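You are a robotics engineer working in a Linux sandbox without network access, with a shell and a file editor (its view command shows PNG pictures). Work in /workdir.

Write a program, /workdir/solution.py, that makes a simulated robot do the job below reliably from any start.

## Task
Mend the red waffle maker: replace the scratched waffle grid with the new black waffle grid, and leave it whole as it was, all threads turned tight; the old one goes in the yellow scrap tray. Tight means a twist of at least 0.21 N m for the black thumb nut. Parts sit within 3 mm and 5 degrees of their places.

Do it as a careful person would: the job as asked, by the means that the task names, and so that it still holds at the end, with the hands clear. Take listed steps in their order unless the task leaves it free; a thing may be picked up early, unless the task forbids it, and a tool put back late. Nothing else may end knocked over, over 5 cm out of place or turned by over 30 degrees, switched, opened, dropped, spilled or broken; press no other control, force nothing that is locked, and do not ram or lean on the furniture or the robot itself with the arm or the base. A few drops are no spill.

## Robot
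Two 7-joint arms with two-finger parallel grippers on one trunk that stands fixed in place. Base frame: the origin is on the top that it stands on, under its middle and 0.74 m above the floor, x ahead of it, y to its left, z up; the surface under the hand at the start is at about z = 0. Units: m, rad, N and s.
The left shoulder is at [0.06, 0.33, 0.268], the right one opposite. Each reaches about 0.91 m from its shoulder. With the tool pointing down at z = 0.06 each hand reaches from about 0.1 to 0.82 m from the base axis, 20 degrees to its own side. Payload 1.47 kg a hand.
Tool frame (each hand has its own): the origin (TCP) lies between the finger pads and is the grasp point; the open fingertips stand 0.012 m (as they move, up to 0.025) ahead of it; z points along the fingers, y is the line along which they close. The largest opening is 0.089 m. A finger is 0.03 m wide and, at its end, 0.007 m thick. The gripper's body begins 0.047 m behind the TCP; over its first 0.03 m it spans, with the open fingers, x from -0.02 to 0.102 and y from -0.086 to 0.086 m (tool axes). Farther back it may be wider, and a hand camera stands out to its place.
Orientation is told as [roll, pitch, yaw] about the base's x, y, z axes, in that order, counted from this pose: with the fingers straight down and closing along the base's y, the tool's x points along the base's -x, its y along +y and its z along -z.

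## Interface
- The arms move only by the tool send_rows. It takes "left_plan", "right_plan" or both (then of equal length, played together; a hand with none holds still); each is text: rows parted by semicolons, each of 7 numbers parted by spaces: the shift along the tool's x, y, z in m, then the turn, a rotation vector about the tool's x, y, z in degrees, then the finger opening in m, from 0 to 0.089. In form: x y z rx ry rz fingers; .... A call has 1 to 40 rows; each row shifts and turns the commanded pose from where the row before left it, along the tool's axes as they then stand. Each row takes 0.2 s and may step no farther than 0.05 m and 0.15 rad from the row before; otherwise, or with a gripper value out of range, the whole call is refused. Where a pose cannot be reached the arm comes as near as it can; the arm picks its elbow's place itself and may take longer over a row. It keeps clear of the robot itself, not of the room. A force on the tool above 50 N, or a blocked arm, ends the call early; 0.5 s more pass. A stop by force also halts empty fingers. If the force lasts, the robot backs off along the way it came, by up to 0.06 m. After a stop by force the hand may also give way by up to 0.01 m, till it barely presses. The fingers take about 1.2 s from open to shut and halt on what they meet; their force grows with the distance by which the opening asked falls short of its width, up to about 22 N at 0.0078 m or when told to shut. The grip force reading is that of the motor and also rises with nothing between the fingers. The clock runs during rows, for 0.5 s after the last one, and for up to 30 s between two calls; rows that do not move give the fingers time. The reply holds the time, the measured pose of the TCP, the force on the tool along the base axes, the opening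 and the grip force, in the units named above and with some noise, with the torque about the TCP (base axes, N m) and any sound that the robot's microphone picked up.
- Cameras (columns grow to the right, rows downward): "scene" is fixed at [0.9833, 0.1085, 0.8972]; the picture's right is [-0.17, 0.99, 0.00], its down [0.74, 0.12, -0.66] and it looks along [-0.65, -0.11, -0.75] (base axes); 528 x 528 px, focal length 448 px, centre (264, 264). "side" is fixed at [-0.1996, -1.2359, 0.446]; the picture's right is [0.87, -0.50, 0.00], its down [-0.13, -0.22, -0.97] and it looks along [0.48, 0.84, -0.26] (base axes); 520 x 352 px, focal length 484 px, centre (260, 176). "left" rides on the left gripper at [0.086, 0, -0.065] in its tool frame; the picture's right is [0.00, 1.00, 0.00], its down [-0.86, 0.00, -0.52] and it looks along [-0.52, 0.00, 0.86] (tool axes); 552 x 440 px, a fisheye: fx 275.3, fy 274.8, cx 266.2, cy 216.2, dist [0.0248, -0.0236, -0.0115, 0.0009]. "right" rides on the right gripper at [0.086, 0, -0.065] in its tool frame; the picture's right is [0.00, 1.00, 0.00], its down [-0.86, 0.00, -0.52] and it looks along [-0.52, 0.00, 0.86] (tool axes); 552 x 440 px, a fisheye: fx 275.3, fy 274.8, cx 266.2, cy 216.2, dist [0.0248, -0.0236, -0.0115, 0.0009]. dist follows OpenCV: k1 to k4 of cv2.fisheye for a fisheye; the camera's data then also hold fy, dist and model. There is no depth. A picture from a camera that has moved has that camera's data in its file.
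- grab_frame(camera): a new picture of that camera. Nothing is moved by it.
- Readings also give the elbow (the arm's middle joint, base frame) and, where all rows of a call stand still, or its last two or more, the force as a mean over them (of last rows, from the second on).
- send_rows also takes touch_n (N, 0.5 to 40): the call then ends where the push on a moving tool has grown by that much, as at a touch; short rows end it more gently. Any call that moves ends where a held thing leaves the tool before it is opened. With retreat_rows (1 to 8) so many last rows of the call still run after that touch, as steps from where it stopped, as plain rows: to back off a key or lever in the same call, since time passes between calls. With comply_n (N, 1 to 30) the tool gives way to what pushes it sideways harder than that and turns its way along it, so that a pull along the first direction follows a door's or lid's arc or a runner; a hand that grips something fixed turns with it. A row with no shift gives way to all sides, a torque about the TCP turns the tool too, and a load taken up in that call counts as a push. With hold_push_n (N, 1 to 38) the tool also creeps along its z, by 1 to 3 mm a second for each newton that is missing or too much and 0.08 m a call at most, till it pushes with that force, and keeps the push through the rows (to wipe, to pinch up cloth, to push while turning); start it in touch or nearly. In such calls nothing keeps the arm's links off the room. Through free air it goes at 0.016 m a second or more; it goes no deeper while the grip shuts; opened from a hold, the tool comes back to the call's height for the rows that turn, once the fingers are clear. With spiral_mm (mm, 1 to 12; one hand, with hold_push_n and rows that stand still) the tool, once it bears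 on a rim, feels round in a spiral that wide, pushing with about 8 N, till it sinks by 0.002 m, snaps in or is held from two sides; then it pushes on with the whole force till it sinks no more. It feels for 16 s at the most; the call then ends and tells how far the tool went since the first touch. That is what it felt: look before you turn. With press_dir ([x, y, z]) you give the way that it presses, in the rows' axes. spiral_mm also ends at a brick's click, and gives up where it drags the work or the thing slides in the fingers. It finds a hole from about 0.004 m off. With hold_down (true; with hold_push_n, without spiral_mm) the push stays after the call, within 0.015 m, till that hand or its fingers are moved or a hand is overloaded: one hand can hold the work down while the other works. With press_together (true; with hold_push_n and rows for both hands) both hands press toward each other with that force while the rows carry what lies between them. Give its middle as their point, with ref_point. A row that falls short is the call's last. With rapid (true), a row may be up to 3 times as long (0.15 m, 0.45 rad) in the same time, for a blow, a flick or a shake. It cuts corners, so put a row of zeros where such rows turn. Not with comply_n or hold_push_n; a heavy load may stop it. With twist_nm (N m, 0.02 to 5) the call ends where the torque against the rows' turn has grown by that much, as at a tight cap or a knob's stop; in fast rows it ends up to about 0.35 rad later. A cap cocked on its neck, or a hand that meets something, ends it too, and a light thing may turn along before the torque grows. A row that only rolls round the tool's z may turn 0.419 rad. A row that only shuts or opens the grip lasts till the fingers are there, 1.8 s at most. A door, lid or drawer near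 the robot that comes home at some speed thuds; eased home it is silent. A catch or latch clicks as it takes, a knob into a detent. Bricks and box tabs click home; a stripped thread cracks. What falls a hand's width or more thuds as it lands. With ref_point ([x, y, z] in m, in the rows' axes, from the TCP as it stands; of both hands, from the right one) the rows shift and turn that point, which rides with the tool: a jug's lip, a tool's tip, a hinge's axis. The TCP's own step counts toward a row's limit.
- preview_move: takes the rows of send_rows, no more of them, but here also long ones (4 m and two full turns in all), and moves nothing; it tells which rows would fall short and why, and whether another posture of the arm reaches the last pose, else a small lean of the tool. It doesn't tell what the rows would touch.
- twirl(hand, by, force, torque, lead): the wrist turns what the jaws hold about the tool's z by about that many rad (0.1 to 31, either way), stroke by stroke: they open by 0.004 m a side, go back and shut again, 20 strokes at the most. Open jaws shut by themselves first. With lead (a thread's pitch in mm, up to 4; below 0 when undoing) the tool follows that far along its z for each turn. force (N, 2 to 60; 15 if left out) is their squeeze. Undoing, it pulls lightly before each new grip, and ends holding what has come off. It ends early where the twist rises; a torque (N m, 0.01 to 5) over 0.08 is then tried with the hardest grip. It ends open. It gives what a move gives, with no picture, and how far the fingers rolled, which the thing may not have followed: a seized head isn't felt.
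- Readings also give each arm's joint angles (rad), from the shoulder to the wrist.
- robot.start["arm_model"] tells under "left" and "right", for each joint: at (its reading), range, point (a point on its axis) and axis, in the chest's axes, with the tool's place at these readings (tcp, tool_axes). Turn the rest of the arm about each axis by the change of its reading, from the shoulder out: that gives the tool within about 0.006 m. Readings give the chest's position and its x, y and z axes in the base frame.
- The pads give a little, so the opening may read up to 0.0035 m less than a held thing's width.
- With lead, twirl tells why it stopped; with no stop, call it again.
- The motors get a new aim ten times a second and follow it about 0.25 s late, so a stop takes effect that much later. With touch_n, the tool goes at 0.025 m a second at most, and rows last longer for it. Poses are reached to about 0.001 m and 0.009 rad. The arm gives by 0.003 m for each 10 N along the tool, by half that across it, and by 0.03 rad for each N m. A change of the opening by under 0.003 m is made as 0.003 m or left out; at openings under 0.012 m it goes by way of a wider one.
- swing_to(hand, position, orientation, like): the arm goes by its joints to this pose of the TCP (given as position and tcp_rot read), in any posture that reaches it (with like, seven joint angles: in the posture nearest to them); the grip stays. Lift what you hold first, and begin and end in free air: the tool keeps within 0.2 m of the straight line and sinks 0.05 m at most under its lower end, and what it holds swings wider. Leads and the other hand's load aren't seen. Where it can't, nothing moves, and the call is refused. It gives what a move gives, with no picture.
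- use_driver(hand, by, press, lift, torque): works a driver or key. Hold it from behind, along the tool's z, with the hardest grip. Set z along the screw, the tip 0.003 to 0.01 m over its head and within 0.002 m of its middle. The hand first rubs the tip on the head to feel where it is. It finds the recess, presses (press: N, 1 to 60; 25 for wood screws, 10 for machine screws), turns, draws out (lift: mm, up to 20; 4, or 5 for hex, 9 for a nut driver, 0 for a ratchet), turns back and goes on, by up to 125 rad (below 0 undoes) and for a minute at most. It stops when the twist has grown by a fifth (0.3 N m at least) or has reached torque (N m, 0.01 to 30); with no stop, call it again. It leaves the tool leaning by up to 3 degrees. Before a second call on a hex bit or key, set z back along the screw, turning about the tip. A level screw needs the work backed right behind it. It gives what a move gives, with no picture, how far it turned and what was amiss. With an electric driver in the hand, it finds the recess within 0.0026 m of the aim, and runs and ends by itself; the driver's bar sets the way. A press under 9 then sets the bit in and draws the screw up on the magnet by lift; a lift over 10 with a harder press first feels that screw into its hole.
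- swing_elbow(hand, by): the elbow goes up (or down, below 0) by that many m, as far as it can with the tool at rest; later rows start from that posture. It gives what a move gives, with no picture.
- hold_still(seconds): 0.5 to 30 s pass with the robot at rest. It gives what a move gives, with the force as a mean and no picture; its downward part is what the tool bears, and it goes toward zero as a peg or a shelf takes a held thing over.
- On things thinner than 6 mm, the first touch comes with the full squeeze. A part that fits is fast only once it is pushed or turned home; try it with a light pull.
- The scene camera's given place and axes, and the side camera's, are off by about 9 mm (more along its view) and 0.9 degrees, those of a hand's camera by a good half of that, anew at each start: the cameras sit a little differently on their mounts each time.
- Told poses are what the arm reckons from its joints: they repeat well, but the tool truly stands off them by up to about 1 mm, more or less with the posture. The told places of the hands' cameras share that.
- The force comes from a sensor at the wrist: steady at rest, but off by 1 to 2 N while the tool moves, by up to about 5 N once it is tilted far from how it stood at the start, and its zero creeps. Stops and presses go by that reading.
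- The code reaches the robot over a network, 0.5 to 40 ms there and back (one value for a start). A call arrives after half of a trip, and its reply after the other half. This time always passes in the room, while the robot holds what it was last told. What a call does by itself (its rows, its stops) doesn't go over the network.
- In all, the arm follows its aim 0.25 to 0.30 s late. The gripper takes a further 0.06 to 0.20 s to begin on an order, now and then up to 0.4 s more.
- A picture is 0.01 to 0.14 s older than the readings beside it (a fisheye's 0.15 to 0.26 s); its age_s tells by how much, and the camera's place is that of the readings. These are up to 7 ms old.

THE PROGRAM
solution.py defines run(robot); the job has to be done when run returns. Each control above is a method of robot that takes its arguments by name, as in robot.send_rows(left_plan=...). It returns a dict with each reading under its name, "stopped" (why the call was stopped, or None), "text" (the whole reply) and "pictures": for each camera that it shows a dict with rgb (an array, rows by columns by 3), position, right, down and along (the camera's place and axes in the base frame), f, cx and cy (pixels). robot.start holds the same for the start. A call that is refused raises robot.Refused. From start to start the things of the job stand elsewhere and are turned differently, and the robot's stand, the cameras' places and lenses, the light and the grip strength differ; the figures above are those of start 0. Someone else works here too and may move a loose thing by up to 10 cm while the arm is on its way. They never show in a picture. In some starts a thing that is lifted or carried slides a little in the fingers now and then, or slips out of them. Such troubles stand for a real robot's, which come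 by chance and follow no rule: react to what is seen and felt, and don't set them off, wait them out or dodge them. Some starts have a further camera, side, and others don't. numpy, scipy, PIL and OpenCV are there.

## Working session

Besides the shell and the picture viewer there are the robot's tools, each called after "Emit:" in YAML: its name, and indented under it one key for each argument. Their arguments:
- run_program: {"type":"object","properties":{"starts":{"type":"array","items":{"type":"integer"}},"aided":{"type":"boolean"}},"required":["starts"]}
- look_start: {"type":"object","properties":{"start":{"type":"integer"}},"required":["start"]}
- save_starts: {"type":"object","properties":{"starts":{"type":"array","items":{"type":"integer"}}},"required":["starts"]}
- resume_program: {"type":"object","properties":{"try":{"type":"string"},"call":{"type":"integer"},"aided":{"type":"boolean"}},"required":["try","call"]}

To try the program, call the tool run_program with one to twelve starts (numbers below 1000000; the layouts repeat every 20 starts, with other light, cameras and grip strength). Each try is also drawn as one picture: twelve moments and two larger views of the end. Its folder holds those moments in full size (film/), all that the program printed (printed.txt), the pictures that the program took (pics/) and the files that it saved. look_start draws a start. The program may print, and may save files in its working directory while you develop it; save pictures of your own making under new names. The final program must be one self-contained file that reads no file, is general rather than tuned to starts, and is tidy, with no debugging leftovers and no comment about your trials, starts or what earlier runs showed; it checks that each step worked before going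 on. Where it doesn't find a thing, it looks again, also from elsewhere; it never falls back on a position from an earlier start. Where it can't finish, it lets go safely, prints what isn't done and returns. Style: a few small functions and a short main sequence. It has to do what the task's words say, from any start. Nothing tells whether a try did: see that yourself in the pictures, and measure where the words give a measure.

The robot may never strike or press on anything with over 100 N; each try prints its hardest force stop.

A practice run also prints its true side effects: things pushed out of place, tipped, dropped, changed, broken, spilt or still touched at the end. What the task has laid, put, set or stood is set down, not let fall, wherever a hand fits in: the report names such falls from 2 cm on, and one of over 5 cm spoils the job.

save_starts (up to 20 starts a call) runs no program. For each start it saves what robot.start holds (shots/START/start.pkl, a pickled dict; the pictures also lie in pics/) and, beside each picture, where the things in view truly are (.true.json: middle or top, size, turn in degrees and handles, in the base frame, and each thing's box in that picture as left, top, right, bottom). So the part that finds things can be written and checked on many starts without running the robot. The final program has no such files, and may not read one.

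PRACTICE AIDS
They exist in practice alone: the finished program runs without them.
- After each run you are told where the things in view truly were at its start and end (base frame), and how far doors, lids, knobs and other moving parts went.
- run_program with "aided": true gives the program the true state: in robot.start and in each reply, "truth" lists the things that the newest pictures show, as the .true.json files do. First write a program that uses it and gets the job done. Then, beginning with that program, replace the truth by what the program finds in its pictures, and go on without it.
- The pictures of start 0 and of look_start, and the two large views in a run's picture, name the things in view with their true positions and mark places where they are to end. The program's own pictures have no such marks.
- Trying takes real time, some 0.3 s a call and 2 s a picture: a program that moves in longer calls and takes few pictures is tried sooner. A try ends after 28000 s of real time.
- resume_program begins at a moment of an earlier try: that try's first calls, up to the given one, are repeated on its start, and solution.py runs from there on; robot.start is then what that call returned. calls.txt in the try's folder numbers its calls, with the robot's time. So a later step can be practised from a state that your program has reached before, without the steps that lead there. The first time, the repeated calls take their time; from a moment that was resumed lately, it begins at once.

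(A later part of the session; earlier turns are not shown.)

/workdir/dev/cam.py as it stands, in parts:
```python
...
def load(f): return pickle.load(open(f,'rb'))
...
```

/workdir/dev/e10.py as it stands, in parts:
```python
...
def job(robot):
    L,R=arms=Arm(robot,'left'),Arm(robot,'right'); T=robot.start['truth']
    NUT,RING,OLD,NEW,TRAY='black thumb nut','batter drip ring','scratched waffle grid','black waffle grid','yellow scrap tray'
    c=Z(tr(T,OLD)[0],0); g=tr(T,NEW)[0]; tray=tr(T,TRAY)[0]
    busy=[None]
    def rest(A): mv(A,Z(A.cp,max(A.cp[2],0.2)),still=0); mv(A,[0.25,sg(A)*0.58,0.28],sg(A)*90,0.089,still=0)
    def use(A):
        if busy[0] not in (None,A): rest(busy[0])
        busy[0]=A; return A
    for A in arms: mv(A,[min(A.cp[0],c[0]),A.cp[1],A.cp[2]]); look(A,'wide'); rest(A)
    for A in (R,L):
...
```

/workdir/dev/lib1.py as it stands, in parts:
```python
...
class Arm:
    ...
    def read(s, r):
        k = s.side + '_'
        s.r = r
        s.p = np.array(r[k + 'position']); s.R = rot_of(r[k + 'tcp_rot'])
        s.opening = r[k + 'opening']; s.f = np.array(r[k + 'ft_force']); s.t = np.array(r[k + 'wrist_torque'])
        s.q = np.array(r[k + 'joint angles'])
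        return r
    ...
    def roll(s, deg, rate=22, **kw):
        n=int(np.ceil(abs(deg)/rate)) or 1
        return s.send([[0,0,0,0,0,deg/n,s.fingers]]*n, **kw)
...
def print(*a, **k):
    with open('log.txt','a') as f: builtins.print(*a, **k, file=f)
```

View /workdir/tmp/m.png

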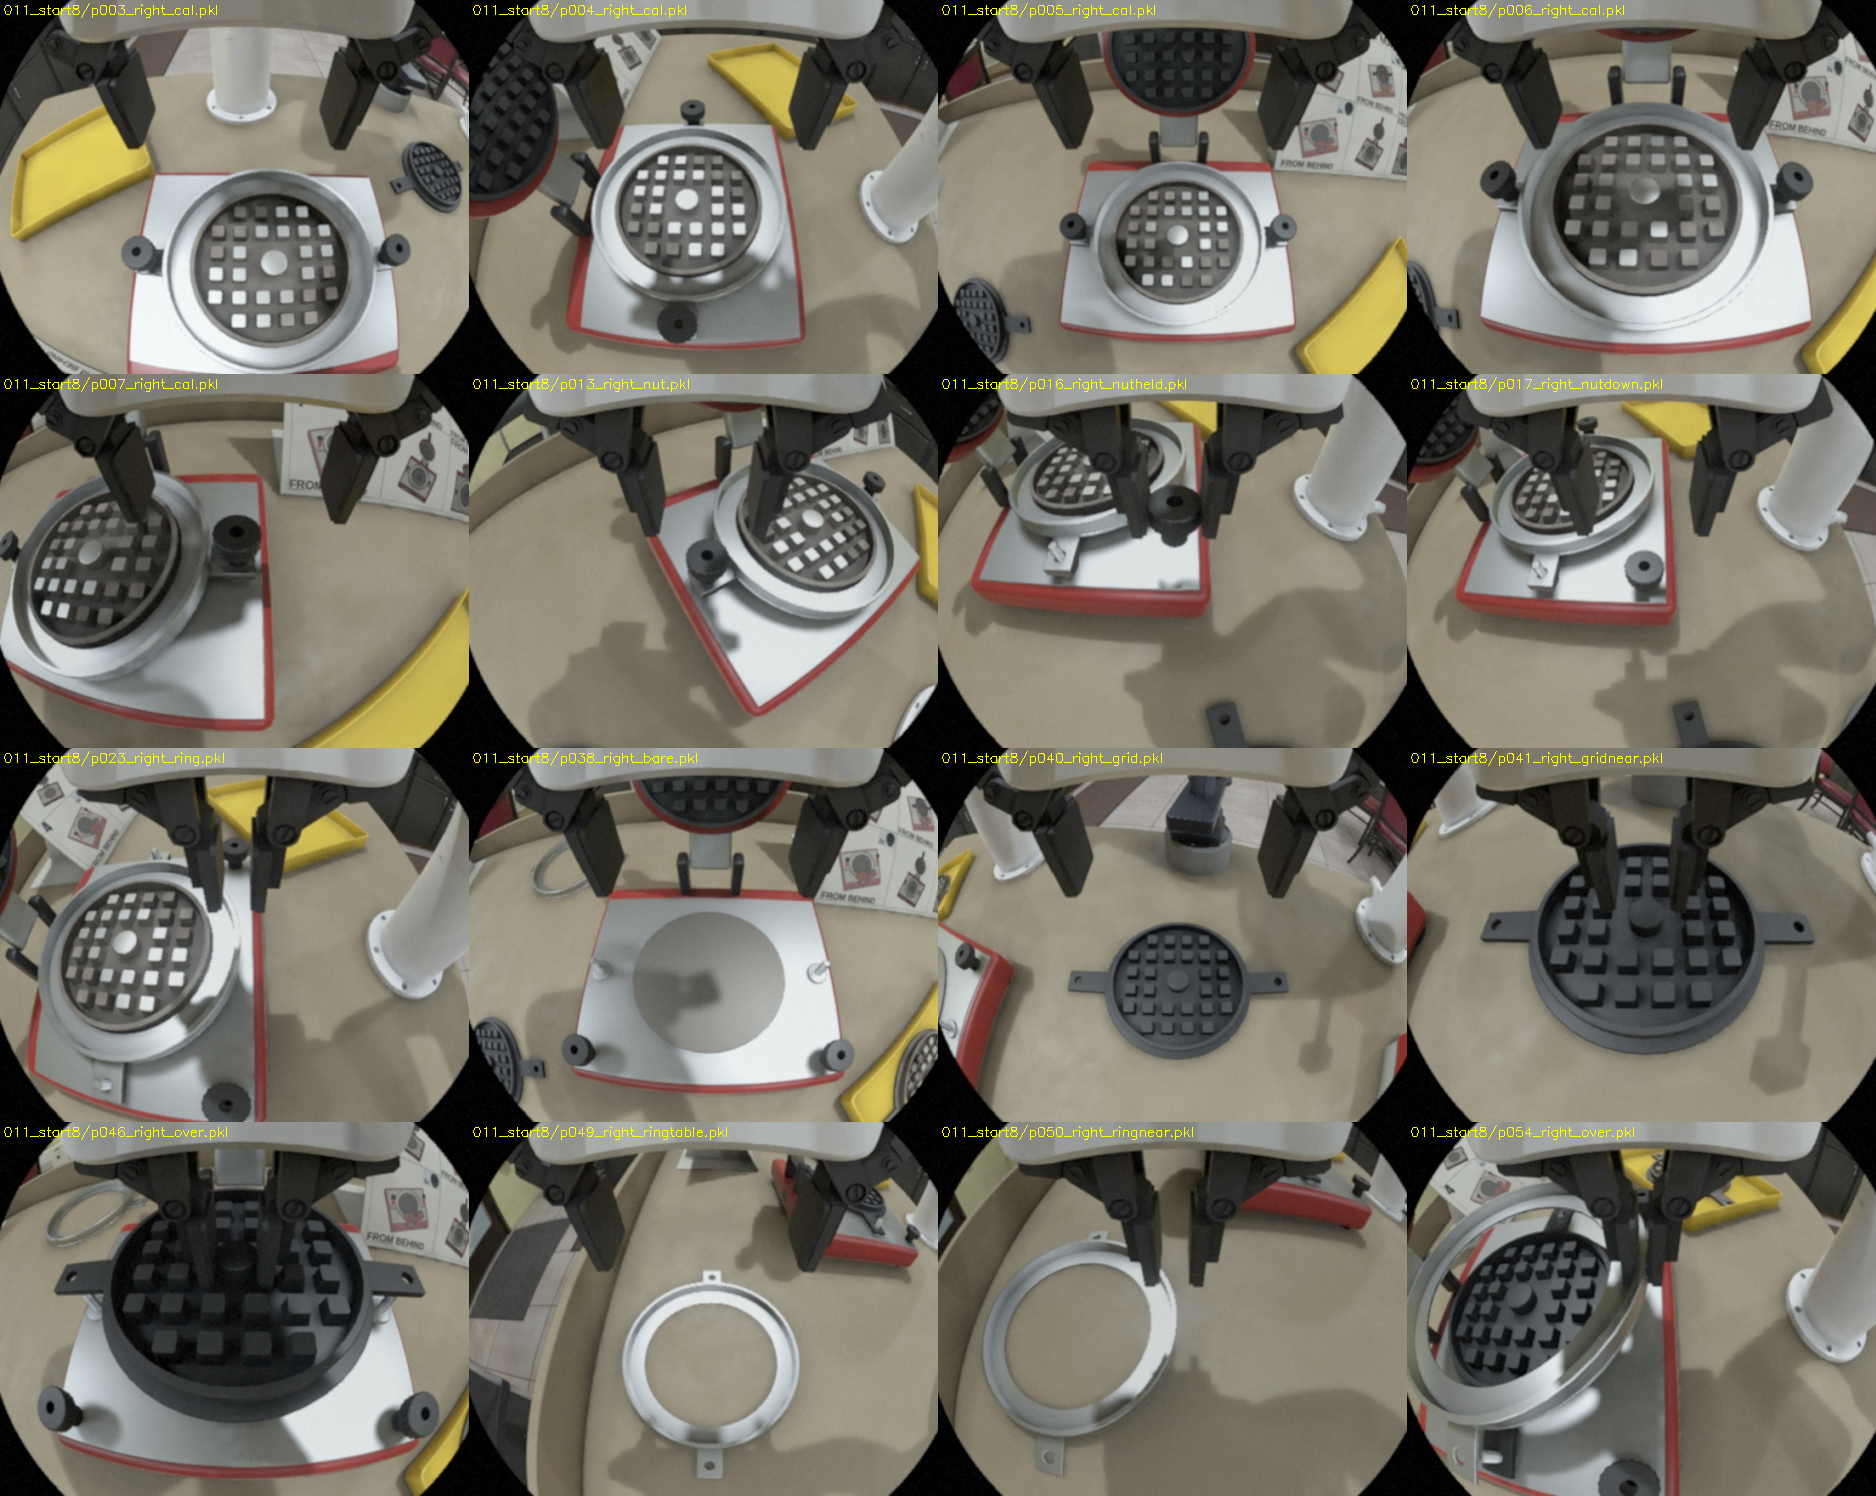

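```bash
cd /workdir && cat > dev/see.py <<'E'
import cv2
import numpy as np
from scipy.optimize import least_squares
from scipy.spatial.transform import Rotation


# ---------------------------------------------------------------- poses

def pose(xyz=(0, 0, 0), yaw=0.0, rotvec=None):
    """A 4 x 4 pose from a place and a yaw in degrees, or a rotation vector."""
    T = np.eye(4)
    T[:3, :3] = Rotation.from_rotvec([0, 0, np.radians(yaw)] if rotvec is None else rotvec).as_matrix()
    T[:3, 3] = xyz
    return T


def nudged(T, six):
    return T @ pose(six[:3], rotvec=six[3:])


def placed(T, points):
    return np.asarray(points) @ T[:3, :3].T + T[:3, 3]


def yaw_of(T):
    return np.degrees(np.arctan2(T[1, 0] - T[0, 1], T[0, 0] + T[1, 1]))


def tilt_of(T):
    return np.degrees(np.arccos(np.clip(T[2, 2], -1, 1)))


# ---------------------------------------------------------------- shapes of the parts

def disc(radius, x=0.0, y=0.0):
    a = np.linspace(0, 2 * np.pi, int(np.clip(radius * 2000, 16, 120)), endpoint=False)
    return np.c_[x + radius * np.cos(a), y + radius * np.sin(a)]


def box(half_x, half_y, x=0.0, y=0.0):
    corners = np.array([(1, 1), (-1, 1), (-1, -1), (1, -1), (1, 1)]) * (half_x, half_y) + (x, y)
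    return np.vstack([np.linspace(a, b, int(np.ceil(np.linalg.norm(b - a) / 0.004)), endpoint=False)
                      for a, b in zip(corners, corners[1:])])


class Shape:
    """A part as layers (outline, height), later ones over earlier ones, and the edges that these give."""

    def __init__(self, layers, colours, is_round):
        self.colours, self.is_round = colours, is_round
        self.relief = np.zeros((801, 801), np.float32)
        for outline, top in layers:
            cv2.fillPoly(self.relief, [np.int32(outline / 0.0005 + 400.5)], top)
        starts = np.vstack([outline for outline, _ in layers])
        ends = np.vstack([np.roll(outline, -1, 0) for outline, _ in layers])
        middle, along = (starts + ends) / 2, (ends - starts) / np.linalg.norm(ends - starts, axis=1)[:, None]
        low, high = np.sort([self.height(middle + side * along[:, ::-1] * (1, -1)) for side in (-0.001, 0.001)], 0)
        step = high > low
        edges = np.vstack([np.c_[middle, high, along, 0 * high][step], np.c_[middle, low, along, low][step & (low == 0)]])
        self.points, self.along = edges[:, :3], edges[:, 3:]

    def height(self, points):
        cell = np.clip(np.int32(points[..., :2] / 0.0005 + 400.5), 0, 800)
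        return self.relief[cell[..., 1], cell[..., 0]]

    def seen_from(self, eye):
        """The edges that the part itself does not hide."""
        rays = eye - self.points
        rays = self.points + np.arange(0.002, 0.04, 0.002)[:, None, None] * rays / np.linalg.norm(rays, axis=1)[:, None]
        free = (self.height(rays) < rays[..., 2]).all(0)
        return self.points[free], self.along[free]


def ears(top):
    return [(box(0.012, 0.122), top), (disc(0.0048, 0, 0.11), 0), (disc(0.0048, 0, -0.11), 0)]


GREY, RED, YELLOW = (0.33, 0.34, 0.33), (0.5, -0.5, 0), (0.5, 0, -0.5)
PEGS = [(box(0.0055, 0.0055, 0.019 * i, 0.019 * j), 0.018)
        for i in np.arange(-2.5, 3) for j in np.arange(-2.5, 3) if 1 < np.hypot(i, j) < 3]
GRID = Shape(ears(0.006) + [(disc(0.078), 0.006), (disc(0.070), 0.018), (disc(0.066), 0.006), (disc(0.011), 0.018)] + PEGS,
             (GREY,), True)
RING = Shape(ears(0.003) + [(disc(0.092), 0.017), (disc(0.089), 0.003), (disc(0.071), 0)], (GREY, (1, 0, -1)), True)
NUT = Shape([(box(0.02, 0.02), 1e-6), (disc(0.014), 0.028), (disc(0.004), 0.01)], (GREY,), True)
MAKER = Shape([(box(0.3, 0.3), 0.055), (box(0.105, 0.129), 0.057)], (RED,), False)
TRAY = Shape([(box(0.1, 0.14), 0.03)], (YELLOW,), False)


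# ---------------------------------------------------------------- pictures

class Shot:
    """A hand camera's picture, with the camera's pose and a mask of what the gripper leaves in view."""

    def __init__(self, picture, mount, hand, opening):
        self.picture, self.maps = picture, {}
        self.told = np.eye(4)
        self.told[:3] = np.transpose([picture[key] for key in ("right", "down", "along", "position")])
        self.camera = self.told @ mount
        self.clear = np.zeros(picture["rgb"].shape[:2], np.uint8)
        cv2.circle(self.clear, (int(picture["cx"]), int(picture["cy"])), int(0.98 * picture["f"]), 1, -1)
        for side in (-1, 1):
            inner = opening / 2 - 0.002
            tip = -0.027 + 1.5 * opening ** 2
            self.hide(placed(hand, [(x, side * (inner + y), z) for x in (-0.017, 0.017)
                                    for y, z in ((0, tip), (0.011, tip), (0.016, 0.02), (0, 0.02))]))
            self.hide(placed(hand, [(x, side * y, z) for x in (-0.02, 0.02) for y, z in
                                    ((inner, 0.02), (inner + 0.025, 0.035 + tip), (inner + 0.05, 0.05), (0, 0.05))]))
        self.hide(placed(hand, [(x, y, 0.045) for x in (-0.08, 0.03) for y in (-0.1, 0, 0.1)]))

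    def hide(self, points):
        cv2.fillConvexPoly(self.clear, cv2.convexHull(np.int32(self.project(points)[:, None].view(float))), 0)

    def project(self, points, camera=None):
        """Pixels of points in the base frame, as column + 1j * row."""
        camera = self.camera if camera is None else camera
        x, y, z = np.moveaxis((points - camera[:3, 3]) @ camera[:3, :3], -1, 0)
        radius, lens = np.hypot(x, y) + 1e-9, self.picture
        angle = np.minimum(np.arctan2(radius, z), 1.4)
        scale = angle * np.polyval([*lens["dist"][::-1], 1], angle ** 2) / radius
        return lens["cx"] + lens["f"] * x * scale + 1j * (lens["cy"] + lens["fy"] * y * scale)

    def edge_map(self, colours, spread=0):
        """Squared contrast, its direction as a doubled angle; with a spread, capped at 1 and blurred."""
        if (colours, spread) not in self.maps:
            rgb = cv2.GaussianBlur(np.float32(self.picture["rgb"]), (0, 0), 0.8)
            down, right = np.gradient(rgb @ np.float32(colours).T, axis=(0, 1))
            edges = ((right + 1j * down) ** 2).sum(2) / (cv2.GaussianBlur(rgb.mean(2), (0, 0), 6) + 20) ** 2
            if spread:
                edges *= self.clear / (abs(edges) + 0.025 ** 2)
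            edges = np.float32(np.dstack([edges.real, edges.imag]))
            self.maps[colours, spread] = cv2.GaussianBlur(edges, (0, 0), spread) if spread else edges
        return self.maps[colours, spread]

    def edges(self, points, along):
        """Where the model's edges lie in the picture, and their unit normals there."""
        pixels = self.project(points)
        normals = 1j * (self.project(points + 0.001 * along) - pixels)
        return pixels, normals / (abs(normals) + 1e-9)

    def response(self, pixels, normals, colours, spread=0):
        found, turned = sample(self.edge_map(colours, spread), pixels), normals ** 2
        return found[..., 0] * turned.real + found[..., 1] * turned.imag

    def visible(self, shape, T):
        points, along = shape.seen_from(placed(np.linalg.inv(T), self.camera[:3, 3]))
        pixels, normals = self.edges(placed(T, points), along @ T[:3, :3].T)
        shown = sample(self.clear, pixels[None])[0] > 0
        return points[shown], pixels[shown], normals[shown]

    def match(self, shape, T, width):
        """For each visible edge point: the pixel of the picture's edge next to it, the normal and a weight."""
        points, pixels, normals = self.visible(shape, T)
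        steps = np.linspace(-2.5, 2.5, 41) * width
        strength = self.response(pixels[:, None] + normals[:, None] * steps, normals[:, None], shape.colours)
        strength = np.maximum(strength, 0) * np.exp(-0.5 * (steps / width) ** 2)
        peak = strength.max(1, initial=0)
        near = strength ** 2 * (abs(steps - steps[strength.argmax(1)][:, None]) < 2) + 1e-20
        return points, pixels + normals * (near @ steps) / near.sum(1), normals, peak / (peak + 0.025 ** 2)


def sample(image, pixels):
    if not pixels.size:
        return np.zeros(pixels.shape + image.shape[2:])
    return cv2.remap(image, np.float32(pixels.real), np.float32(pixels.imag), cv2.INTER_LINEAR)


FLAT, FREE = [0, 1, 5], [0, 1, 2, 3, 4, 5]


def fit(shots, shape, T, free=FLAT):
    """Draw the shape's edges onto the pictures' edges. Gives the pose and a score from 0 to 1."""
    basis = np.diag([0.001] * 3 + [0.01] * 3)[free]
    for width in (5, 4, 3, 3, 2, 2, 2, 1.5, 1.5, 1.5, 1.5, 1.5):
        rows, misses = [0.5 * np.eye(len(free))], [np.zeros(len(free))]
        for shot in shots:
            points, found, normals, weights = shot.match(shape, T, width)
            miss, *moved = [((found - shot.project(placed(nudged(T, six), points))) / normals).real
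                            for six in (np.zeros(6), *basis)]
            weights = np.sqrt(weights / (1 + (2 * miss / width) ** 2))
            rows.append(((miss - moved) * weights).T)
            misses.append(miss * weights)
        T = nudged(T, np.linalg.lstsq(np.vstack(rows), np.hstack(misses), rcond=None)[0] @ basis)
    agree = np.hstack([shot.response(pixels[None], normals, shape.colours, 0.5)[0]
                       for shot in shots for _, pixels, normals in [shot.visible(shape, T)]])
    return T, agree.sum() / max(len(agree), 0.3 * len(shape.points) * len(shots))
E
cat > dev/ut.py <<'E'
import pickle,glob,sys,time
sys.path.insert(0,'/workdir/dev')
from see import *
np.set_printoptions(suppress=True,linewidth=200,precision=2)
FLIP=np.diag([-1.,1,-1])
def shot(f,mount=np.eye(4)):
    pc=pickle.load(open(f,'rb')); H=np.eye(4); H[:3,:3]=pc['R']@FLIP; H[:3,3]=pc['tcp']
    s=Shot(pc,mount,H,pc['opening']); s.hand=H; s.truth=pc.get('truth'); s.f=f; return s
def true(s,name,near=None):
    c=[t for t in s.truth if t['name']==name]
    if not c: return None
    t=min(c,key=lambda t:0 if near is None else np.linalg.norm(np.array(t['centre'][:2])-near[:2]))
    h={'black thumb nut':.028,'batter drip ring':.017,'yellow scrap tray':.03}.get(name,.018)
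    T=pose(np.array(t['centre'])-[0,0,h/2],t['yaw']+90)
    if name=='red waffle maker': T=T@pose((-.005,0,0)); T[2,3]=0
    return T
def draw(s,*items,sc=2,mask=True,text=None):
    im=np.ascontiguousarray(s.picture['rgb'][...,::-1]); im=(255*(im/255.)**.7).astype(np.uint8)
    if mask: im[s.clear==0]=im[s.clear==0]*[1,.7,.7]+0
    im=cv2.resize(im,None,fx=sc,fy=sc,interpolation=cv2.INTER_CUBIC)
    for k,(sh,T) in enumerate(items):
        if T is None: continue
        _,px,_=s.visible(sh,T)
        for p in px: cv2.circle(im,(int(((p.real+.5)*sc-.5)*16),int(((p.imag+.5)*sc-.5)*16)),12 if sc>1 else 4,[(0,255,0),(0,0,255),(255,0,0),(255,0,255)][k%4],-1,cv2.LINE_AA,4)
    im=np.ascontiguousarray(im[::-1,::-1]); cv2.putText(im,text or '/'.join(s.f.split('/')[-2:]),(3,14),0,.5,(0,255,255),1)
    return im
def tile(ims,cols,out='/workdir/tmp/m.png'):
    h,w=ims[0].shape[:2]; W=np.zeros((h*((len(ims)+cols-1)//cols),w*cols,3),np.uint8)
    for k,i in enumerate(ims): W[h*(k//cols):h*(k//cols+1),w*(k%cols):w*(k%cols+1)]=i
    cv2.imwrite(out,W)
def err(T,U,per=180): return np.r_[1000*(T[:3,3]-U[:3,3]),(yaw_of(T)-yaw_of(U)+per/2)%per-per/2,tilt_of(T)]
E
cat > tmp/t1.py <<'E'
import sys; sys.path.insert(0,'dev')
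from ut import *
ims=[]
for f in sorted(glob.glob('runs/011_start3/*right_cal.pkl')):
    s=shot(f); U=true(s,'scratched waffle grid'); t=time.time(); T,sc=fit([s],GRID,U,FREE); print(f,err(T,U),sc,time.time()-t)
    M=T@pose((0,0,-.062))
    ims.append(draw(s,(GRID,T),(MAKER,M),(RING,T@pose((0,0,.006))),(NUT,T@pose((0,.11,.009))),(NUT,T@pose((0,-.11,.009))),sc=1.6))
tile(ims[:4],2)
E
python tmp/t1.py
```

```text
runs/011_start3/p003_right_cal.pkl [-2.22 -3.53 -9.12  0.46  1.16] 0.6219965280134849 0.07502222061157227
runs/011_start3/p004_right_cal.pkl [-1.43  2.03 -6.38 -1.47  9.57] 0.36206269977125544 0.04720139503479004
runs/011_start3/p005_right_cal.pkl [ 3.55  1.54 -4.12 -1.19 12.89] 0.5318578773745386 0.05134892463684082
runs/011_start3/p006_right_cal.pkl [ -8.34  -2.32 -13.37  -2.96  19.38] 0.3723314297118077 0.04691743850708008
runs/011_start3/p007_right_cal.pkl [  1.46   7.6  -11.16   1.69   0.77] 0.4129964966531686 0.04090714454650879
```

View /workdir/tmp/m.png

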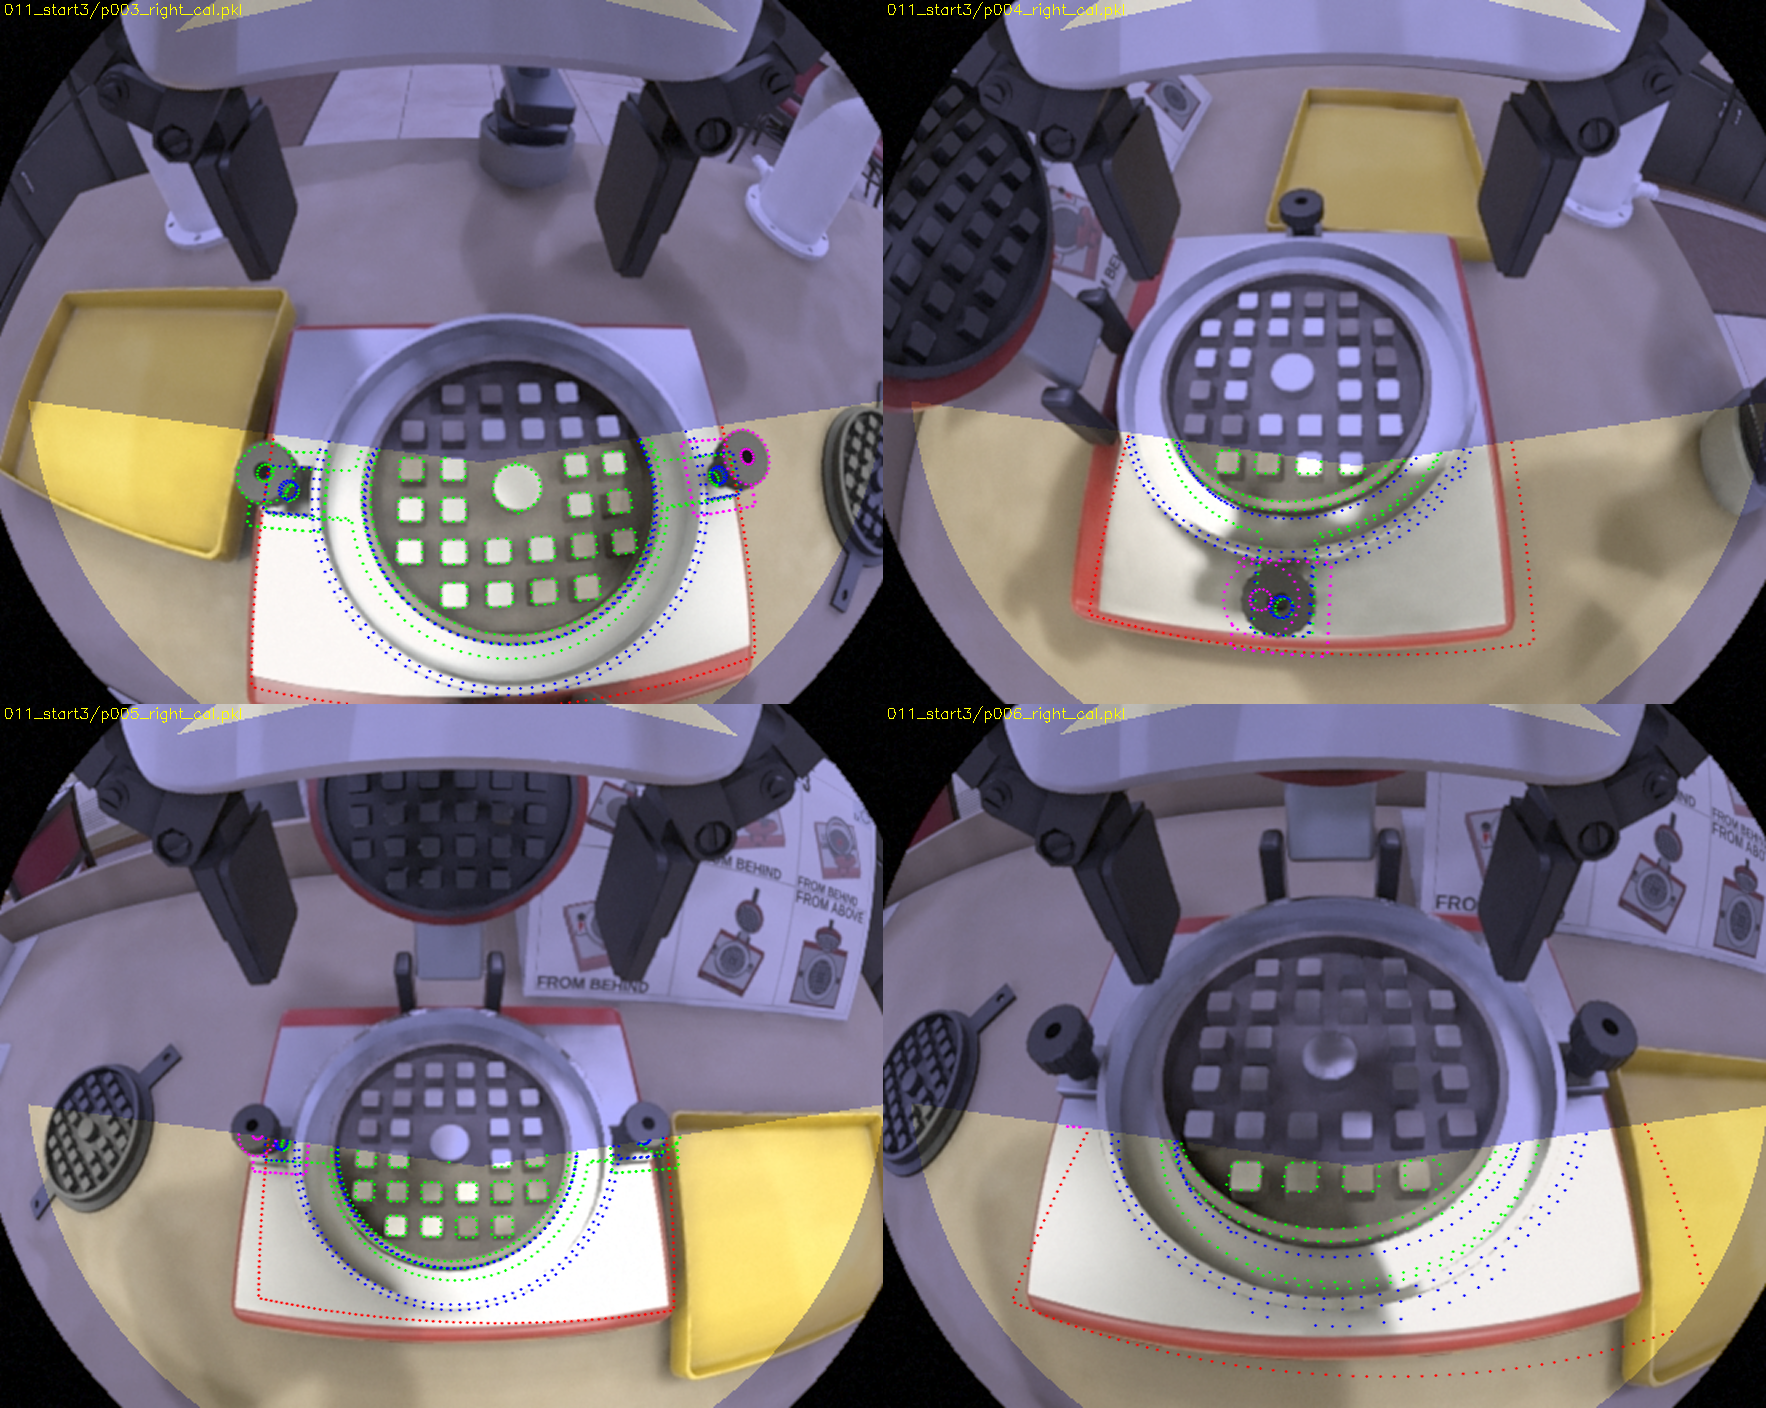

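```bash
cd /workdir && python - <<'E'
s=open('dev/see.py').read()
s=s.replace("        self.hide(placed(hand, [(x, y, 0.045) for x in (-0.08, 0.03) for y in (-0.1, 0, 0.1)]))\n","        self.clear[int(self.project(placed(hand, (0, 0, 0.05))).imag):] = 0\n")
open('dev/see.py','w').write(s)
E
python tmp/t1.py
```

```text
runs/011_start3/p003_right_cal.pkl [-1.92 -3.56 -9.13  0.35  1.98] 0.6474817753421611 0.05864882469177246
runs/011_start3/p004_right_cal.pkl [ 3.19 -1.64 -9.09  0.42  0.45] 0.6798402002872347 0.05212545394897461
runs/011_start3/p005_right_cal.pkl [ 0.46  3.88 -8.9   0.48  1.19] 0.6275650336249562 0.048410892486572266
runs/011_start3/p006_right_cal.pkl [-1.72  1.77 -3.69 -0.23  4.01] 0.36227669482400476 0.05067849159240723
runs/011_start3/p007_right_cal.pkl [-0.13  2.02 -6.96  1.04  2.03] 0.5314252361613545 0.050846099853515625
```

View /workdir/tmp/m.png

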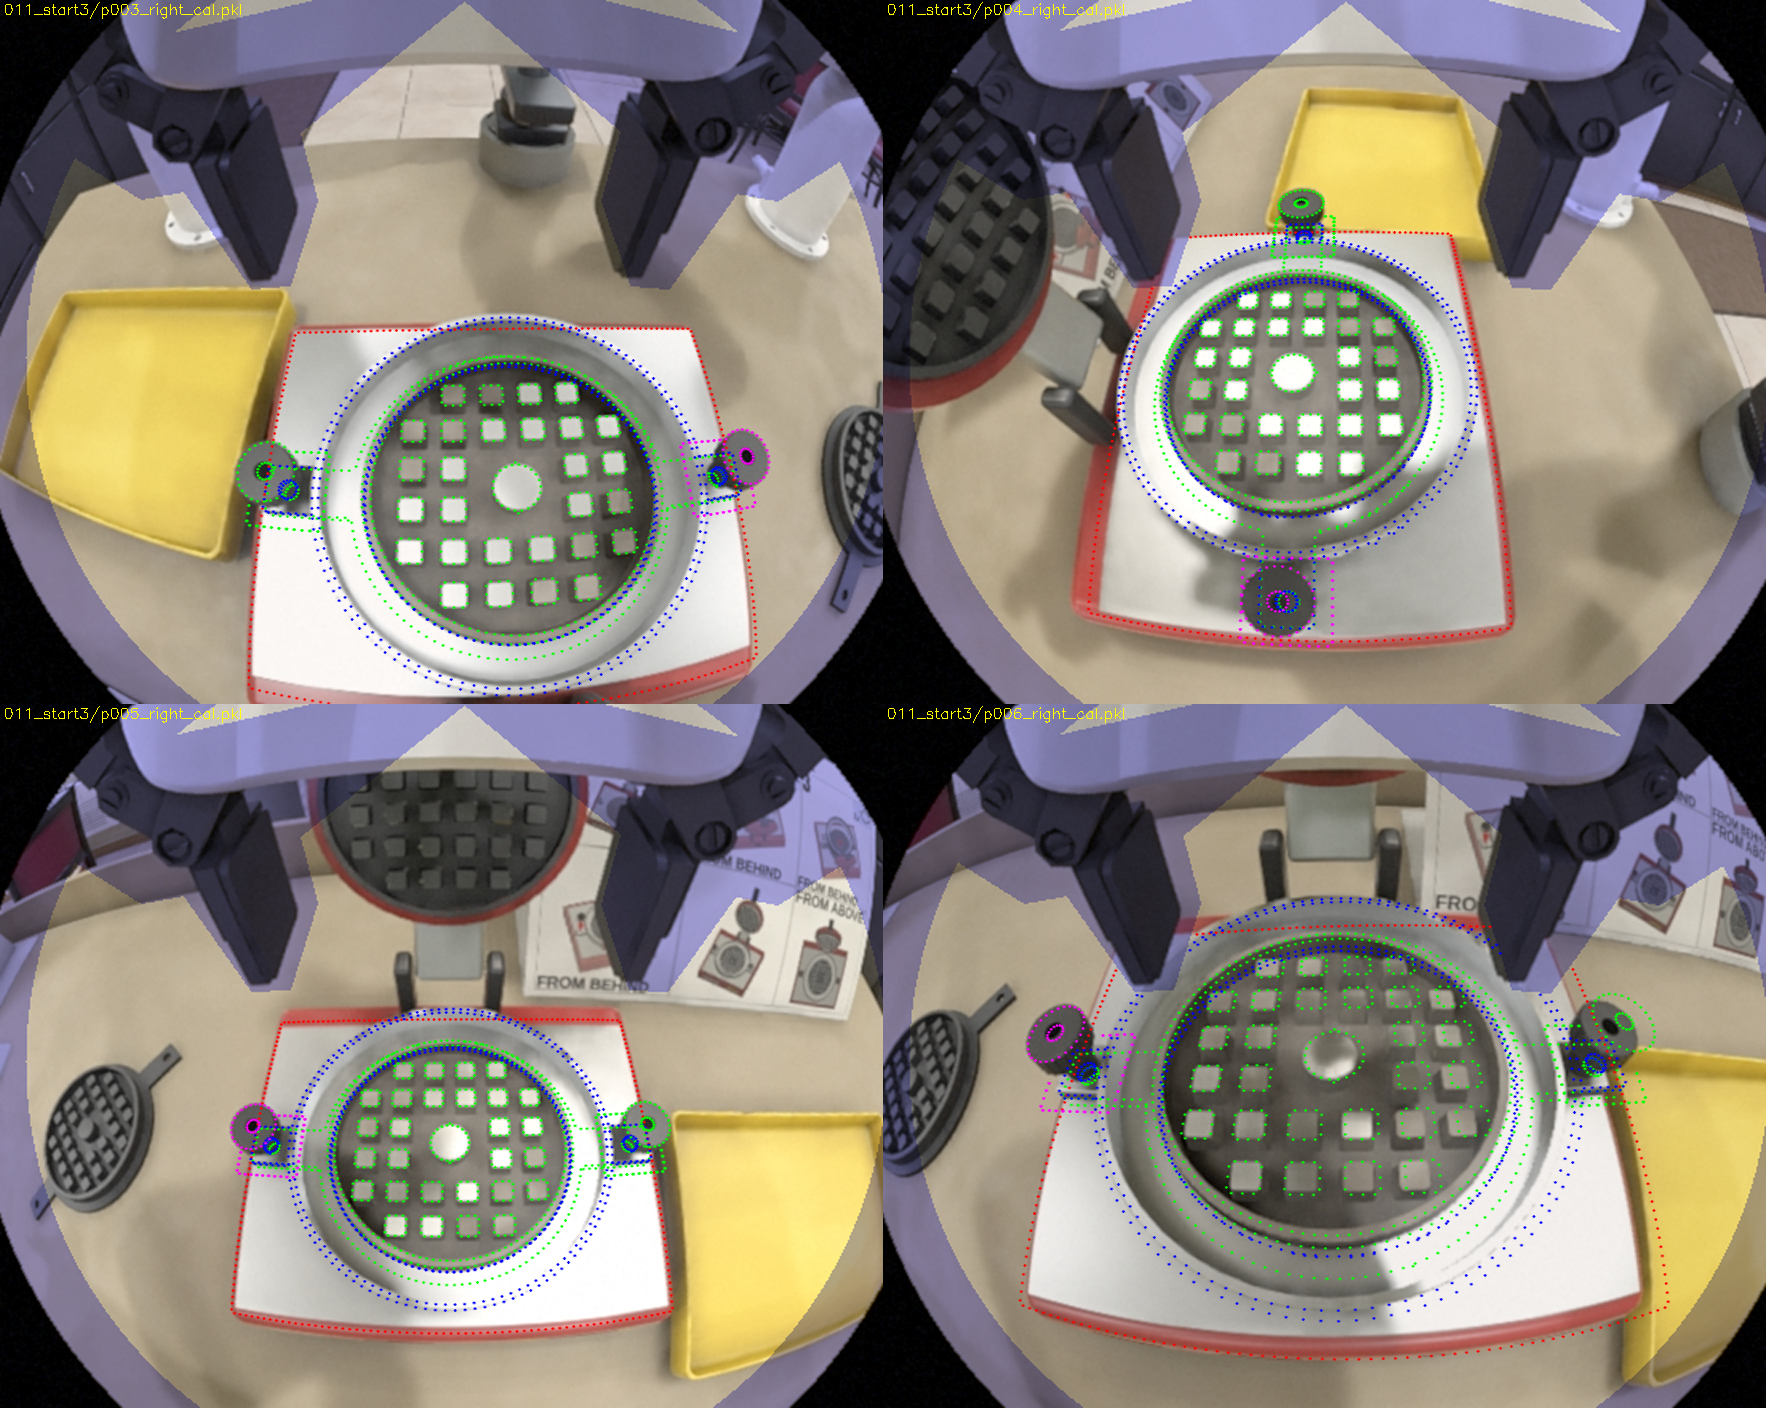

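```bash
cd /workdir && python - <<'E'
s=open('dev/see.py').read()
s=s.replace("placed(hand, (0, 0, 0.05))","placed(hand, (0.02, 0, 0.038))")
s=s.replace("""        self.points, self.along = edges[:, :3], edges[:, 3:]
""","""        self.points, self.along = edges[:, :3], edges[:, 3:]
        circular = abs((edges[:, :2] * edges[:, 3:5]).sum(1)) < 1e-6
        outline = edges[(edges[:, 2] > 0) & (circular | (not is_round))]
        self.outline = np.hsplit(outline[::max(1, len(outline) // 70)], 2)
""")
s=s.replace("""NUT = Shape([(box(0.02, 0.02), 1e-6), (disc(0.014), 0.028), (disc(0.004), 0.01)], (GREY,), True)""","""NUT = Shape([(box(0.3, 0.3), 0.001), (disc(0.014), 0.028), (disc(0.004), 0.01)], (GREY,), True)""")
s+='''

def scan(shot, shape, T, reach, step):
    """The best few places, with their scores, for the shape's outline on a level lattice round T."""
    line = np.arange(-int(reach / step), int(reach / step) + 1) * step
    shifts = np.dstack(np.meshgrid(line, line, [0.0]))
    points, along = placed(T, shape.outline[0]), shape.outline[1] @ T[:3, :3].T
    scores = np.float32([shot.response(*shot.edges(points + row[:, None], along), shape.colours, 1.5).mean(1)
                         for row in shifts])
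    peaks = scores == cv2.dilate(scores, np.ones((5, 5)))
    return [(scores[peaks][i], pose(shifts[peaks][i]) @ T) for i in np.argsort(-scores[peaks])[:3]]


def best_turn(shot, shape, T, turns):
    """T, turned about its own axis by whichever of these angles suits the picture best."""
    poses = [T @ pose(yaw=turn) for turn in turns]
    points = np.array([placed(U, shape.points) for U in poses])
    along = np.array([shape.along @ U[:3, :3].T for U in poses])
    return poses[shot.response(*shot.edges(points, along), shape.colours, 1.5).sum(1).argmax()]


def find(shots, shape, guesses, reach, turns=(0,), free=FLAT, tries=4):
    """Search round the guessed poses and fit the likeliest finds. Gives the best pose and its score."""
    shot = shots[-1]
    step = 0.015 * abs(shot.camera[2, 3] - guesses[0][2, 3] - shape.points[:, 2].max())
    starts = guesses if shape.is_round else [T @ pose(yaw=turn) for T in guesses for turn in turns]
    finds = sorted((hit for T in starts for hit in scan(shot, shape, T, reach, step)), key=lambda hit: -hit[0])
    poses = [best_turn(shot, shape, T, turns) if shape.is_round else T for _, T in finds[:tries]]
    return max((fit(shots, shape, T, free) for T in poses), key=lambda result: result[1])


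def solve_mount(sights, T):
    """The camera's error and the maker's pose that explain all sights: (shot, points, pixels, normals, weights)."""
    def misses(x):
        mount, maker = nudged(np.eye(4), x[:6]), T @ pose((x[6], x[7], 0), np.degrees(x[8]))
        return np.hstack([((pixels - shot.project(placed(maker, points), shot.told @ mount)) / normals).real * weights
                          for shot, points, pixels, normals, weights in sights] + [x[:6] * 100])
    x = least_squares(misses, np.zeros(9), loss="soft_l1", f_scale=0.5, x_scale=0.001).x
    return nudged(np.eye(4), x[:6]), T @ pose((x[6], x[7], 0), np.degrees(x[8]))
'''
open('dev/see.py','w').write(s)
E
cat > tmp/t2.py <<'E'
import sys; sys.path.insert(0,'dev')
from ut import *
SEAT=pose((0,0,.062))
out={}
for st in (1,2,3,5,7,8,14,15):
  for side in ('left','right'):
    S=[shot(f) for f in sorted(glob.glob(f'runs/011_start{st}/*{side}_cal.pkl'))]
    U=true(S[2],'scratched waffle grid'); sights=[]; t=time.time(); scs=[]
    for s in S:
        T,sc=find([s],GRID,[pose((0,0,dz))@U for dz in (-.009,-.003,.003,.009)],.015,free=FREE); scs.append(sc)
        p,px,n=s.visible(GRID,T); sights.append((s,placed(SEAT,p),px,n,sc))
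    M=U@np.linalg.inv(SEAT); mount,M1=solve_mount(sights,M)
    for w in (3,2,1.5,1.5,1.5):
        sights=[]
        for s in S:
            s.camera=s.told@mount
            for sh,P in ((GRID,SEAT),(NUT,pose((0,.11,.071))),(NUT,pose((0,-.11,.071)))):
                p,px,n,wt=s.match(sh,M1@P,w); k=np.hypot(p[:,0],p[:,1])<.064; sights.append((s,placed(P,p)[k],px[k],n[k],np.sqrt(wt[k])))
        mount,M1=solve_mount(sights,M1)
    print(st,side,np.array(scs),1000*mount[:3,3],np.degrees(Rotation.from_matrix(mount[:3,:3]).as_rotvec()),'maker err',err(M1,M),'%.1f'%(time.time()-t))
    for s in S: s.camera=s.told@mount; print('      ',err(fit([s],GRID,M1@SEAT,[0,1,2,5])[0],M1@SEAT)[:4],end='')
    print()
    out[st,side]=mount,M1
pickle.dump(out,open('tmp/cal.pkl','wb'))
E
python tmp/t2.py
```

```text
1 left [0.68 0.66 0.63 0.59 0.6 ] [2.37 6.5  0.43] [-0.73  0.24 -0.18] maker err [-0.3   0.32  0.    0.05  0.  ] 1.6
       [-0.04  0.08 -0.23  0.01]       [-0.05  0.18 -0.48  0.04]       [ 0.24 -0.23 -0.63  0.05]       [ 0.13  0.21  0.03 -0.04]       [ 0.44 -1.05 -1.01 -0.21]
1 right [0.66 0.7  0.62 0.58 0.61] [ 3.53 -1.45  1.73] [-0.12  0.16  0.09] maker err [ 0.15 -0.07  0.   -0.24  0.  ] 1.5
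       [-0.01 -0.02 -0.42 -0.04]       [ 0.01  0.05  0.12 -0.26]       [ 0.28  0.04 -0.94 -0.11]       [ 0.23 -0.01 -0.18 -0.21]       [ 0.27  0.55 -0.48  0.1 ]
2 left [0.68 0.67 0.61 0.59 0.6 ] [-5.66 -6.08 -2.49] [-0.21  0.11 -0.17] maker err [ 0.35 -0.08  0.    0.11  0.  ] 1.6
       [-0.06  0.15 -0.17 -0.02]       [-0.13  0.15 -0.6   0.12]       [ 0.13 -0.25 -0.23 -0.03]       [ 0.28  0.12 -0.03  0.09]       [ 0.39 -0.65 -0.7  -0.27]
2 right [0.64 0.69 0.63 0.56 0.59] [-2.91 -2.67 -4.19] [-0.33  0.36  0.52] maker err [ 0.62 -0.91  0.   -0.15  0.  ] 1.5
       [-0.04 -0.04 -0.49 -0.06]       [-0.04  0.27  0.38 -0.3 ]       [ 0.02  0.13 -0.27 -0.15]       [-0.17  0.15  0.51 -0.16]       [ 0.25  0.24 -0.38  0.27]
3 left [0.68 0.66 0.62 0.58 0.61] [ 0.4   0.3  10.25] [-0.33 -0.96  0.06] maker err [-0.76  0.86  0.    0.07  0.  ] 1.5
       [-0.22 -0.04 -0.54  0.03]       [ 0.1   0.15 -0.38 -0.  ]       [ 0.12 -0.01 -0.48  0.02]       [ 0.03  0.04 -0.02 -0.07]       [ 0.4  -0.83 -0.64 -0.19]
3 right [0.65 0.68 0.63 0.6  0.62] [-4.11  1.2  -8.52] [-0.5  -0.03  0.52] maker err [-0.55 -0.07  0.    0.06  0.  ] 1.5
       [ 0.09 -0.09 -0.68 -0.04]       [-0.34 -0.18 -0.11 -0.1 ]       [ 0.18  0.19 -0.67 -0.11]       [ 0.85 -0.03 -0.69 -0.11]       [ 0.23  0.89 -0.69  0.16]
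5 left [0.67 0.66 0.62 0.58 0.61] [ 2.36 -0.85 -0.37] [-0.37  0.3  -0.13] maker err [-0.23  0.05  0.   -0.02  0.  ] 1.5
       [ 0.1  -0.03  0.56 -0.01]       [ 0.18  0.2  -0.06 -0.01]       [-0.02 -0.25 -0.22  0.05]       [-0.07  0.08 -0.07  0.03]       [ 0.71 -0.82 -1.04 -0.2 ]
5 right [0.67 0.68 0.63 0.58 0.6 ] [-1.36 -5.4  -0.95] [0.19 0.51 0.33] maker err [0.12 0.05 0.   0.07 0.  ] 1.9
       [ 0.05  0.02 -0.17 -0.  ]       [-0.01 -0.21 -0.13 -0.25]       [ 0.08  0.19 -0.29 -0.14]       [ 0.23  0.03 -0.32 -0.21]       [ 0.36  0.59 -0.59  0.16]
7 left [0.66 0.66 0.62 0.6  0.66] [-0.39  0.39 -0.65] [-0.25  0.42 -0.29] maker err [ 1.24 -0.11  0.    0.14  0.  ] 1.6
       [-0.03 -0.04  0.12 -0.01]       [ 0.12 -0.19  0.17  0.13]       [ 0.11 -0.15 -0.11  0.04]       [-0.01 -0.08 -0.2  -0.1 ]       [ 0.98 -1.63 -1.33  0.11]
7 right [0.67 0.69 0.63 0.6  0.59] [-6.43  2.77  5.28] [0.   0.1  0.43] maker err [0.09 0.32 0.   0.1  0.  ] 1.6
       [ 0.03  0.04 -0.27  0.02]       [ 0.01 -0.12 -0.13 -0.25]       [ 0.14  0.24 -0.5  -0.1 ]       [-0.01 -0.02  0.04 -0.11]       [ 0.49  1.02 -0.92  0.13]
8 left [0.67 0.64 0.64 0.61 0.66] [ -0.89   2.23 -14.59] [0.32 0.36 0.15] maker err [-0.03 -0.12  0.    0.16  0.  ] 1.9
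       [-0.03 -0.07 -0.08  0.08]       [ 0.03 -0.03 -0.3   0.12]       [ 0.33 -0.24 -0.71 -0.01]       [ 0.13 -0.01 -0.3  -0.1 ]       [ 0.68 -1.63 -1.16 -0.11]
8 right [0.66 0.67 0.64 0.62 0.6 ] [-5.01  3.24 -2.63] [-0.23  0.31 -0.36] maker err [ 0.13 -0.4   0.   -0.03  0.  ] 1.4
       [-0.15  0.09 -0.78 -0.  ]       [ 0.07  0.12 -0.05 -0.14]       [ 0.24 -0.07 -0.81 -0.14]       [ 0.12  0.03 -0.2  -0.15]       [ 0.43  0.69 -0.61  0.14]
14 left [0.69 0.67 0.61 0.59 0.63] [-1.54  2.77  8.36] [-0.2  -0.07 -0.18] maker err [-0.17  0.07  0.   -0.    0.  ] 1.5
       [-0.03 -0.14 -0.55 -0.05]       [ 0.1   0.42 -0.49  0.  ]       [ 0.11 -0.11 -0.76 -0.  ]       [ 0.11  0.02 -0.15  0.09]       [ 0.41 -0.78 -0.78 -0.15]
14 right [0.67 0.69 0.62 0.6  0.61] [-2.35  0.91  4.42] [-0.28 -0.34  0.48] maker err [-0.02 -0.13  0.   -0.26  0.  ] 1.5
       [ 0.05 -0.11 -0.32  0.01]       [-0.16 -0.   -0.07 -0.23]       [ 0.16  0.28 -0.42 -0.15]       [ 0.14  0.01  0.25 -0.14]       [ 0.33  0.7  -0.72  0.11]
15 left [0.66 0.66 0.61 0.59 0.6 ] [ 4.27  6.89 -0.78] [-0.03 -0.44  0.31] maker err [ 0.05  0.31  0.   -0.25  0.  ] 1.5
       [ 0.07  0.28 -0.26  0.05]       [-0.41 -0.19 -0.05  0.05]       [ 0.08 -0.39  0.05  0.09]       [ 0.33  0.15  0.33 -0.03]       [ 0.24 -0.89 -0.86 -0.16]
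15 right [0.65 0.68 0.63 0.59 0.6 ] [-6.99  1.99 -3.71] [ 0.27 -0.39 -0.2 ] maker err [0.36 0.47 0.   0.11 0.  ] 1.6
       [ 0.17 -0.23  0.2  -0.03]       [-0.14  0.43  0.5  -0.16]       [ 0.02  0.21  0.16 -0.23]       [-0.01  0.19  0.33 -0.09]       [ 0.   -0.17 -0.07  0.11]
```

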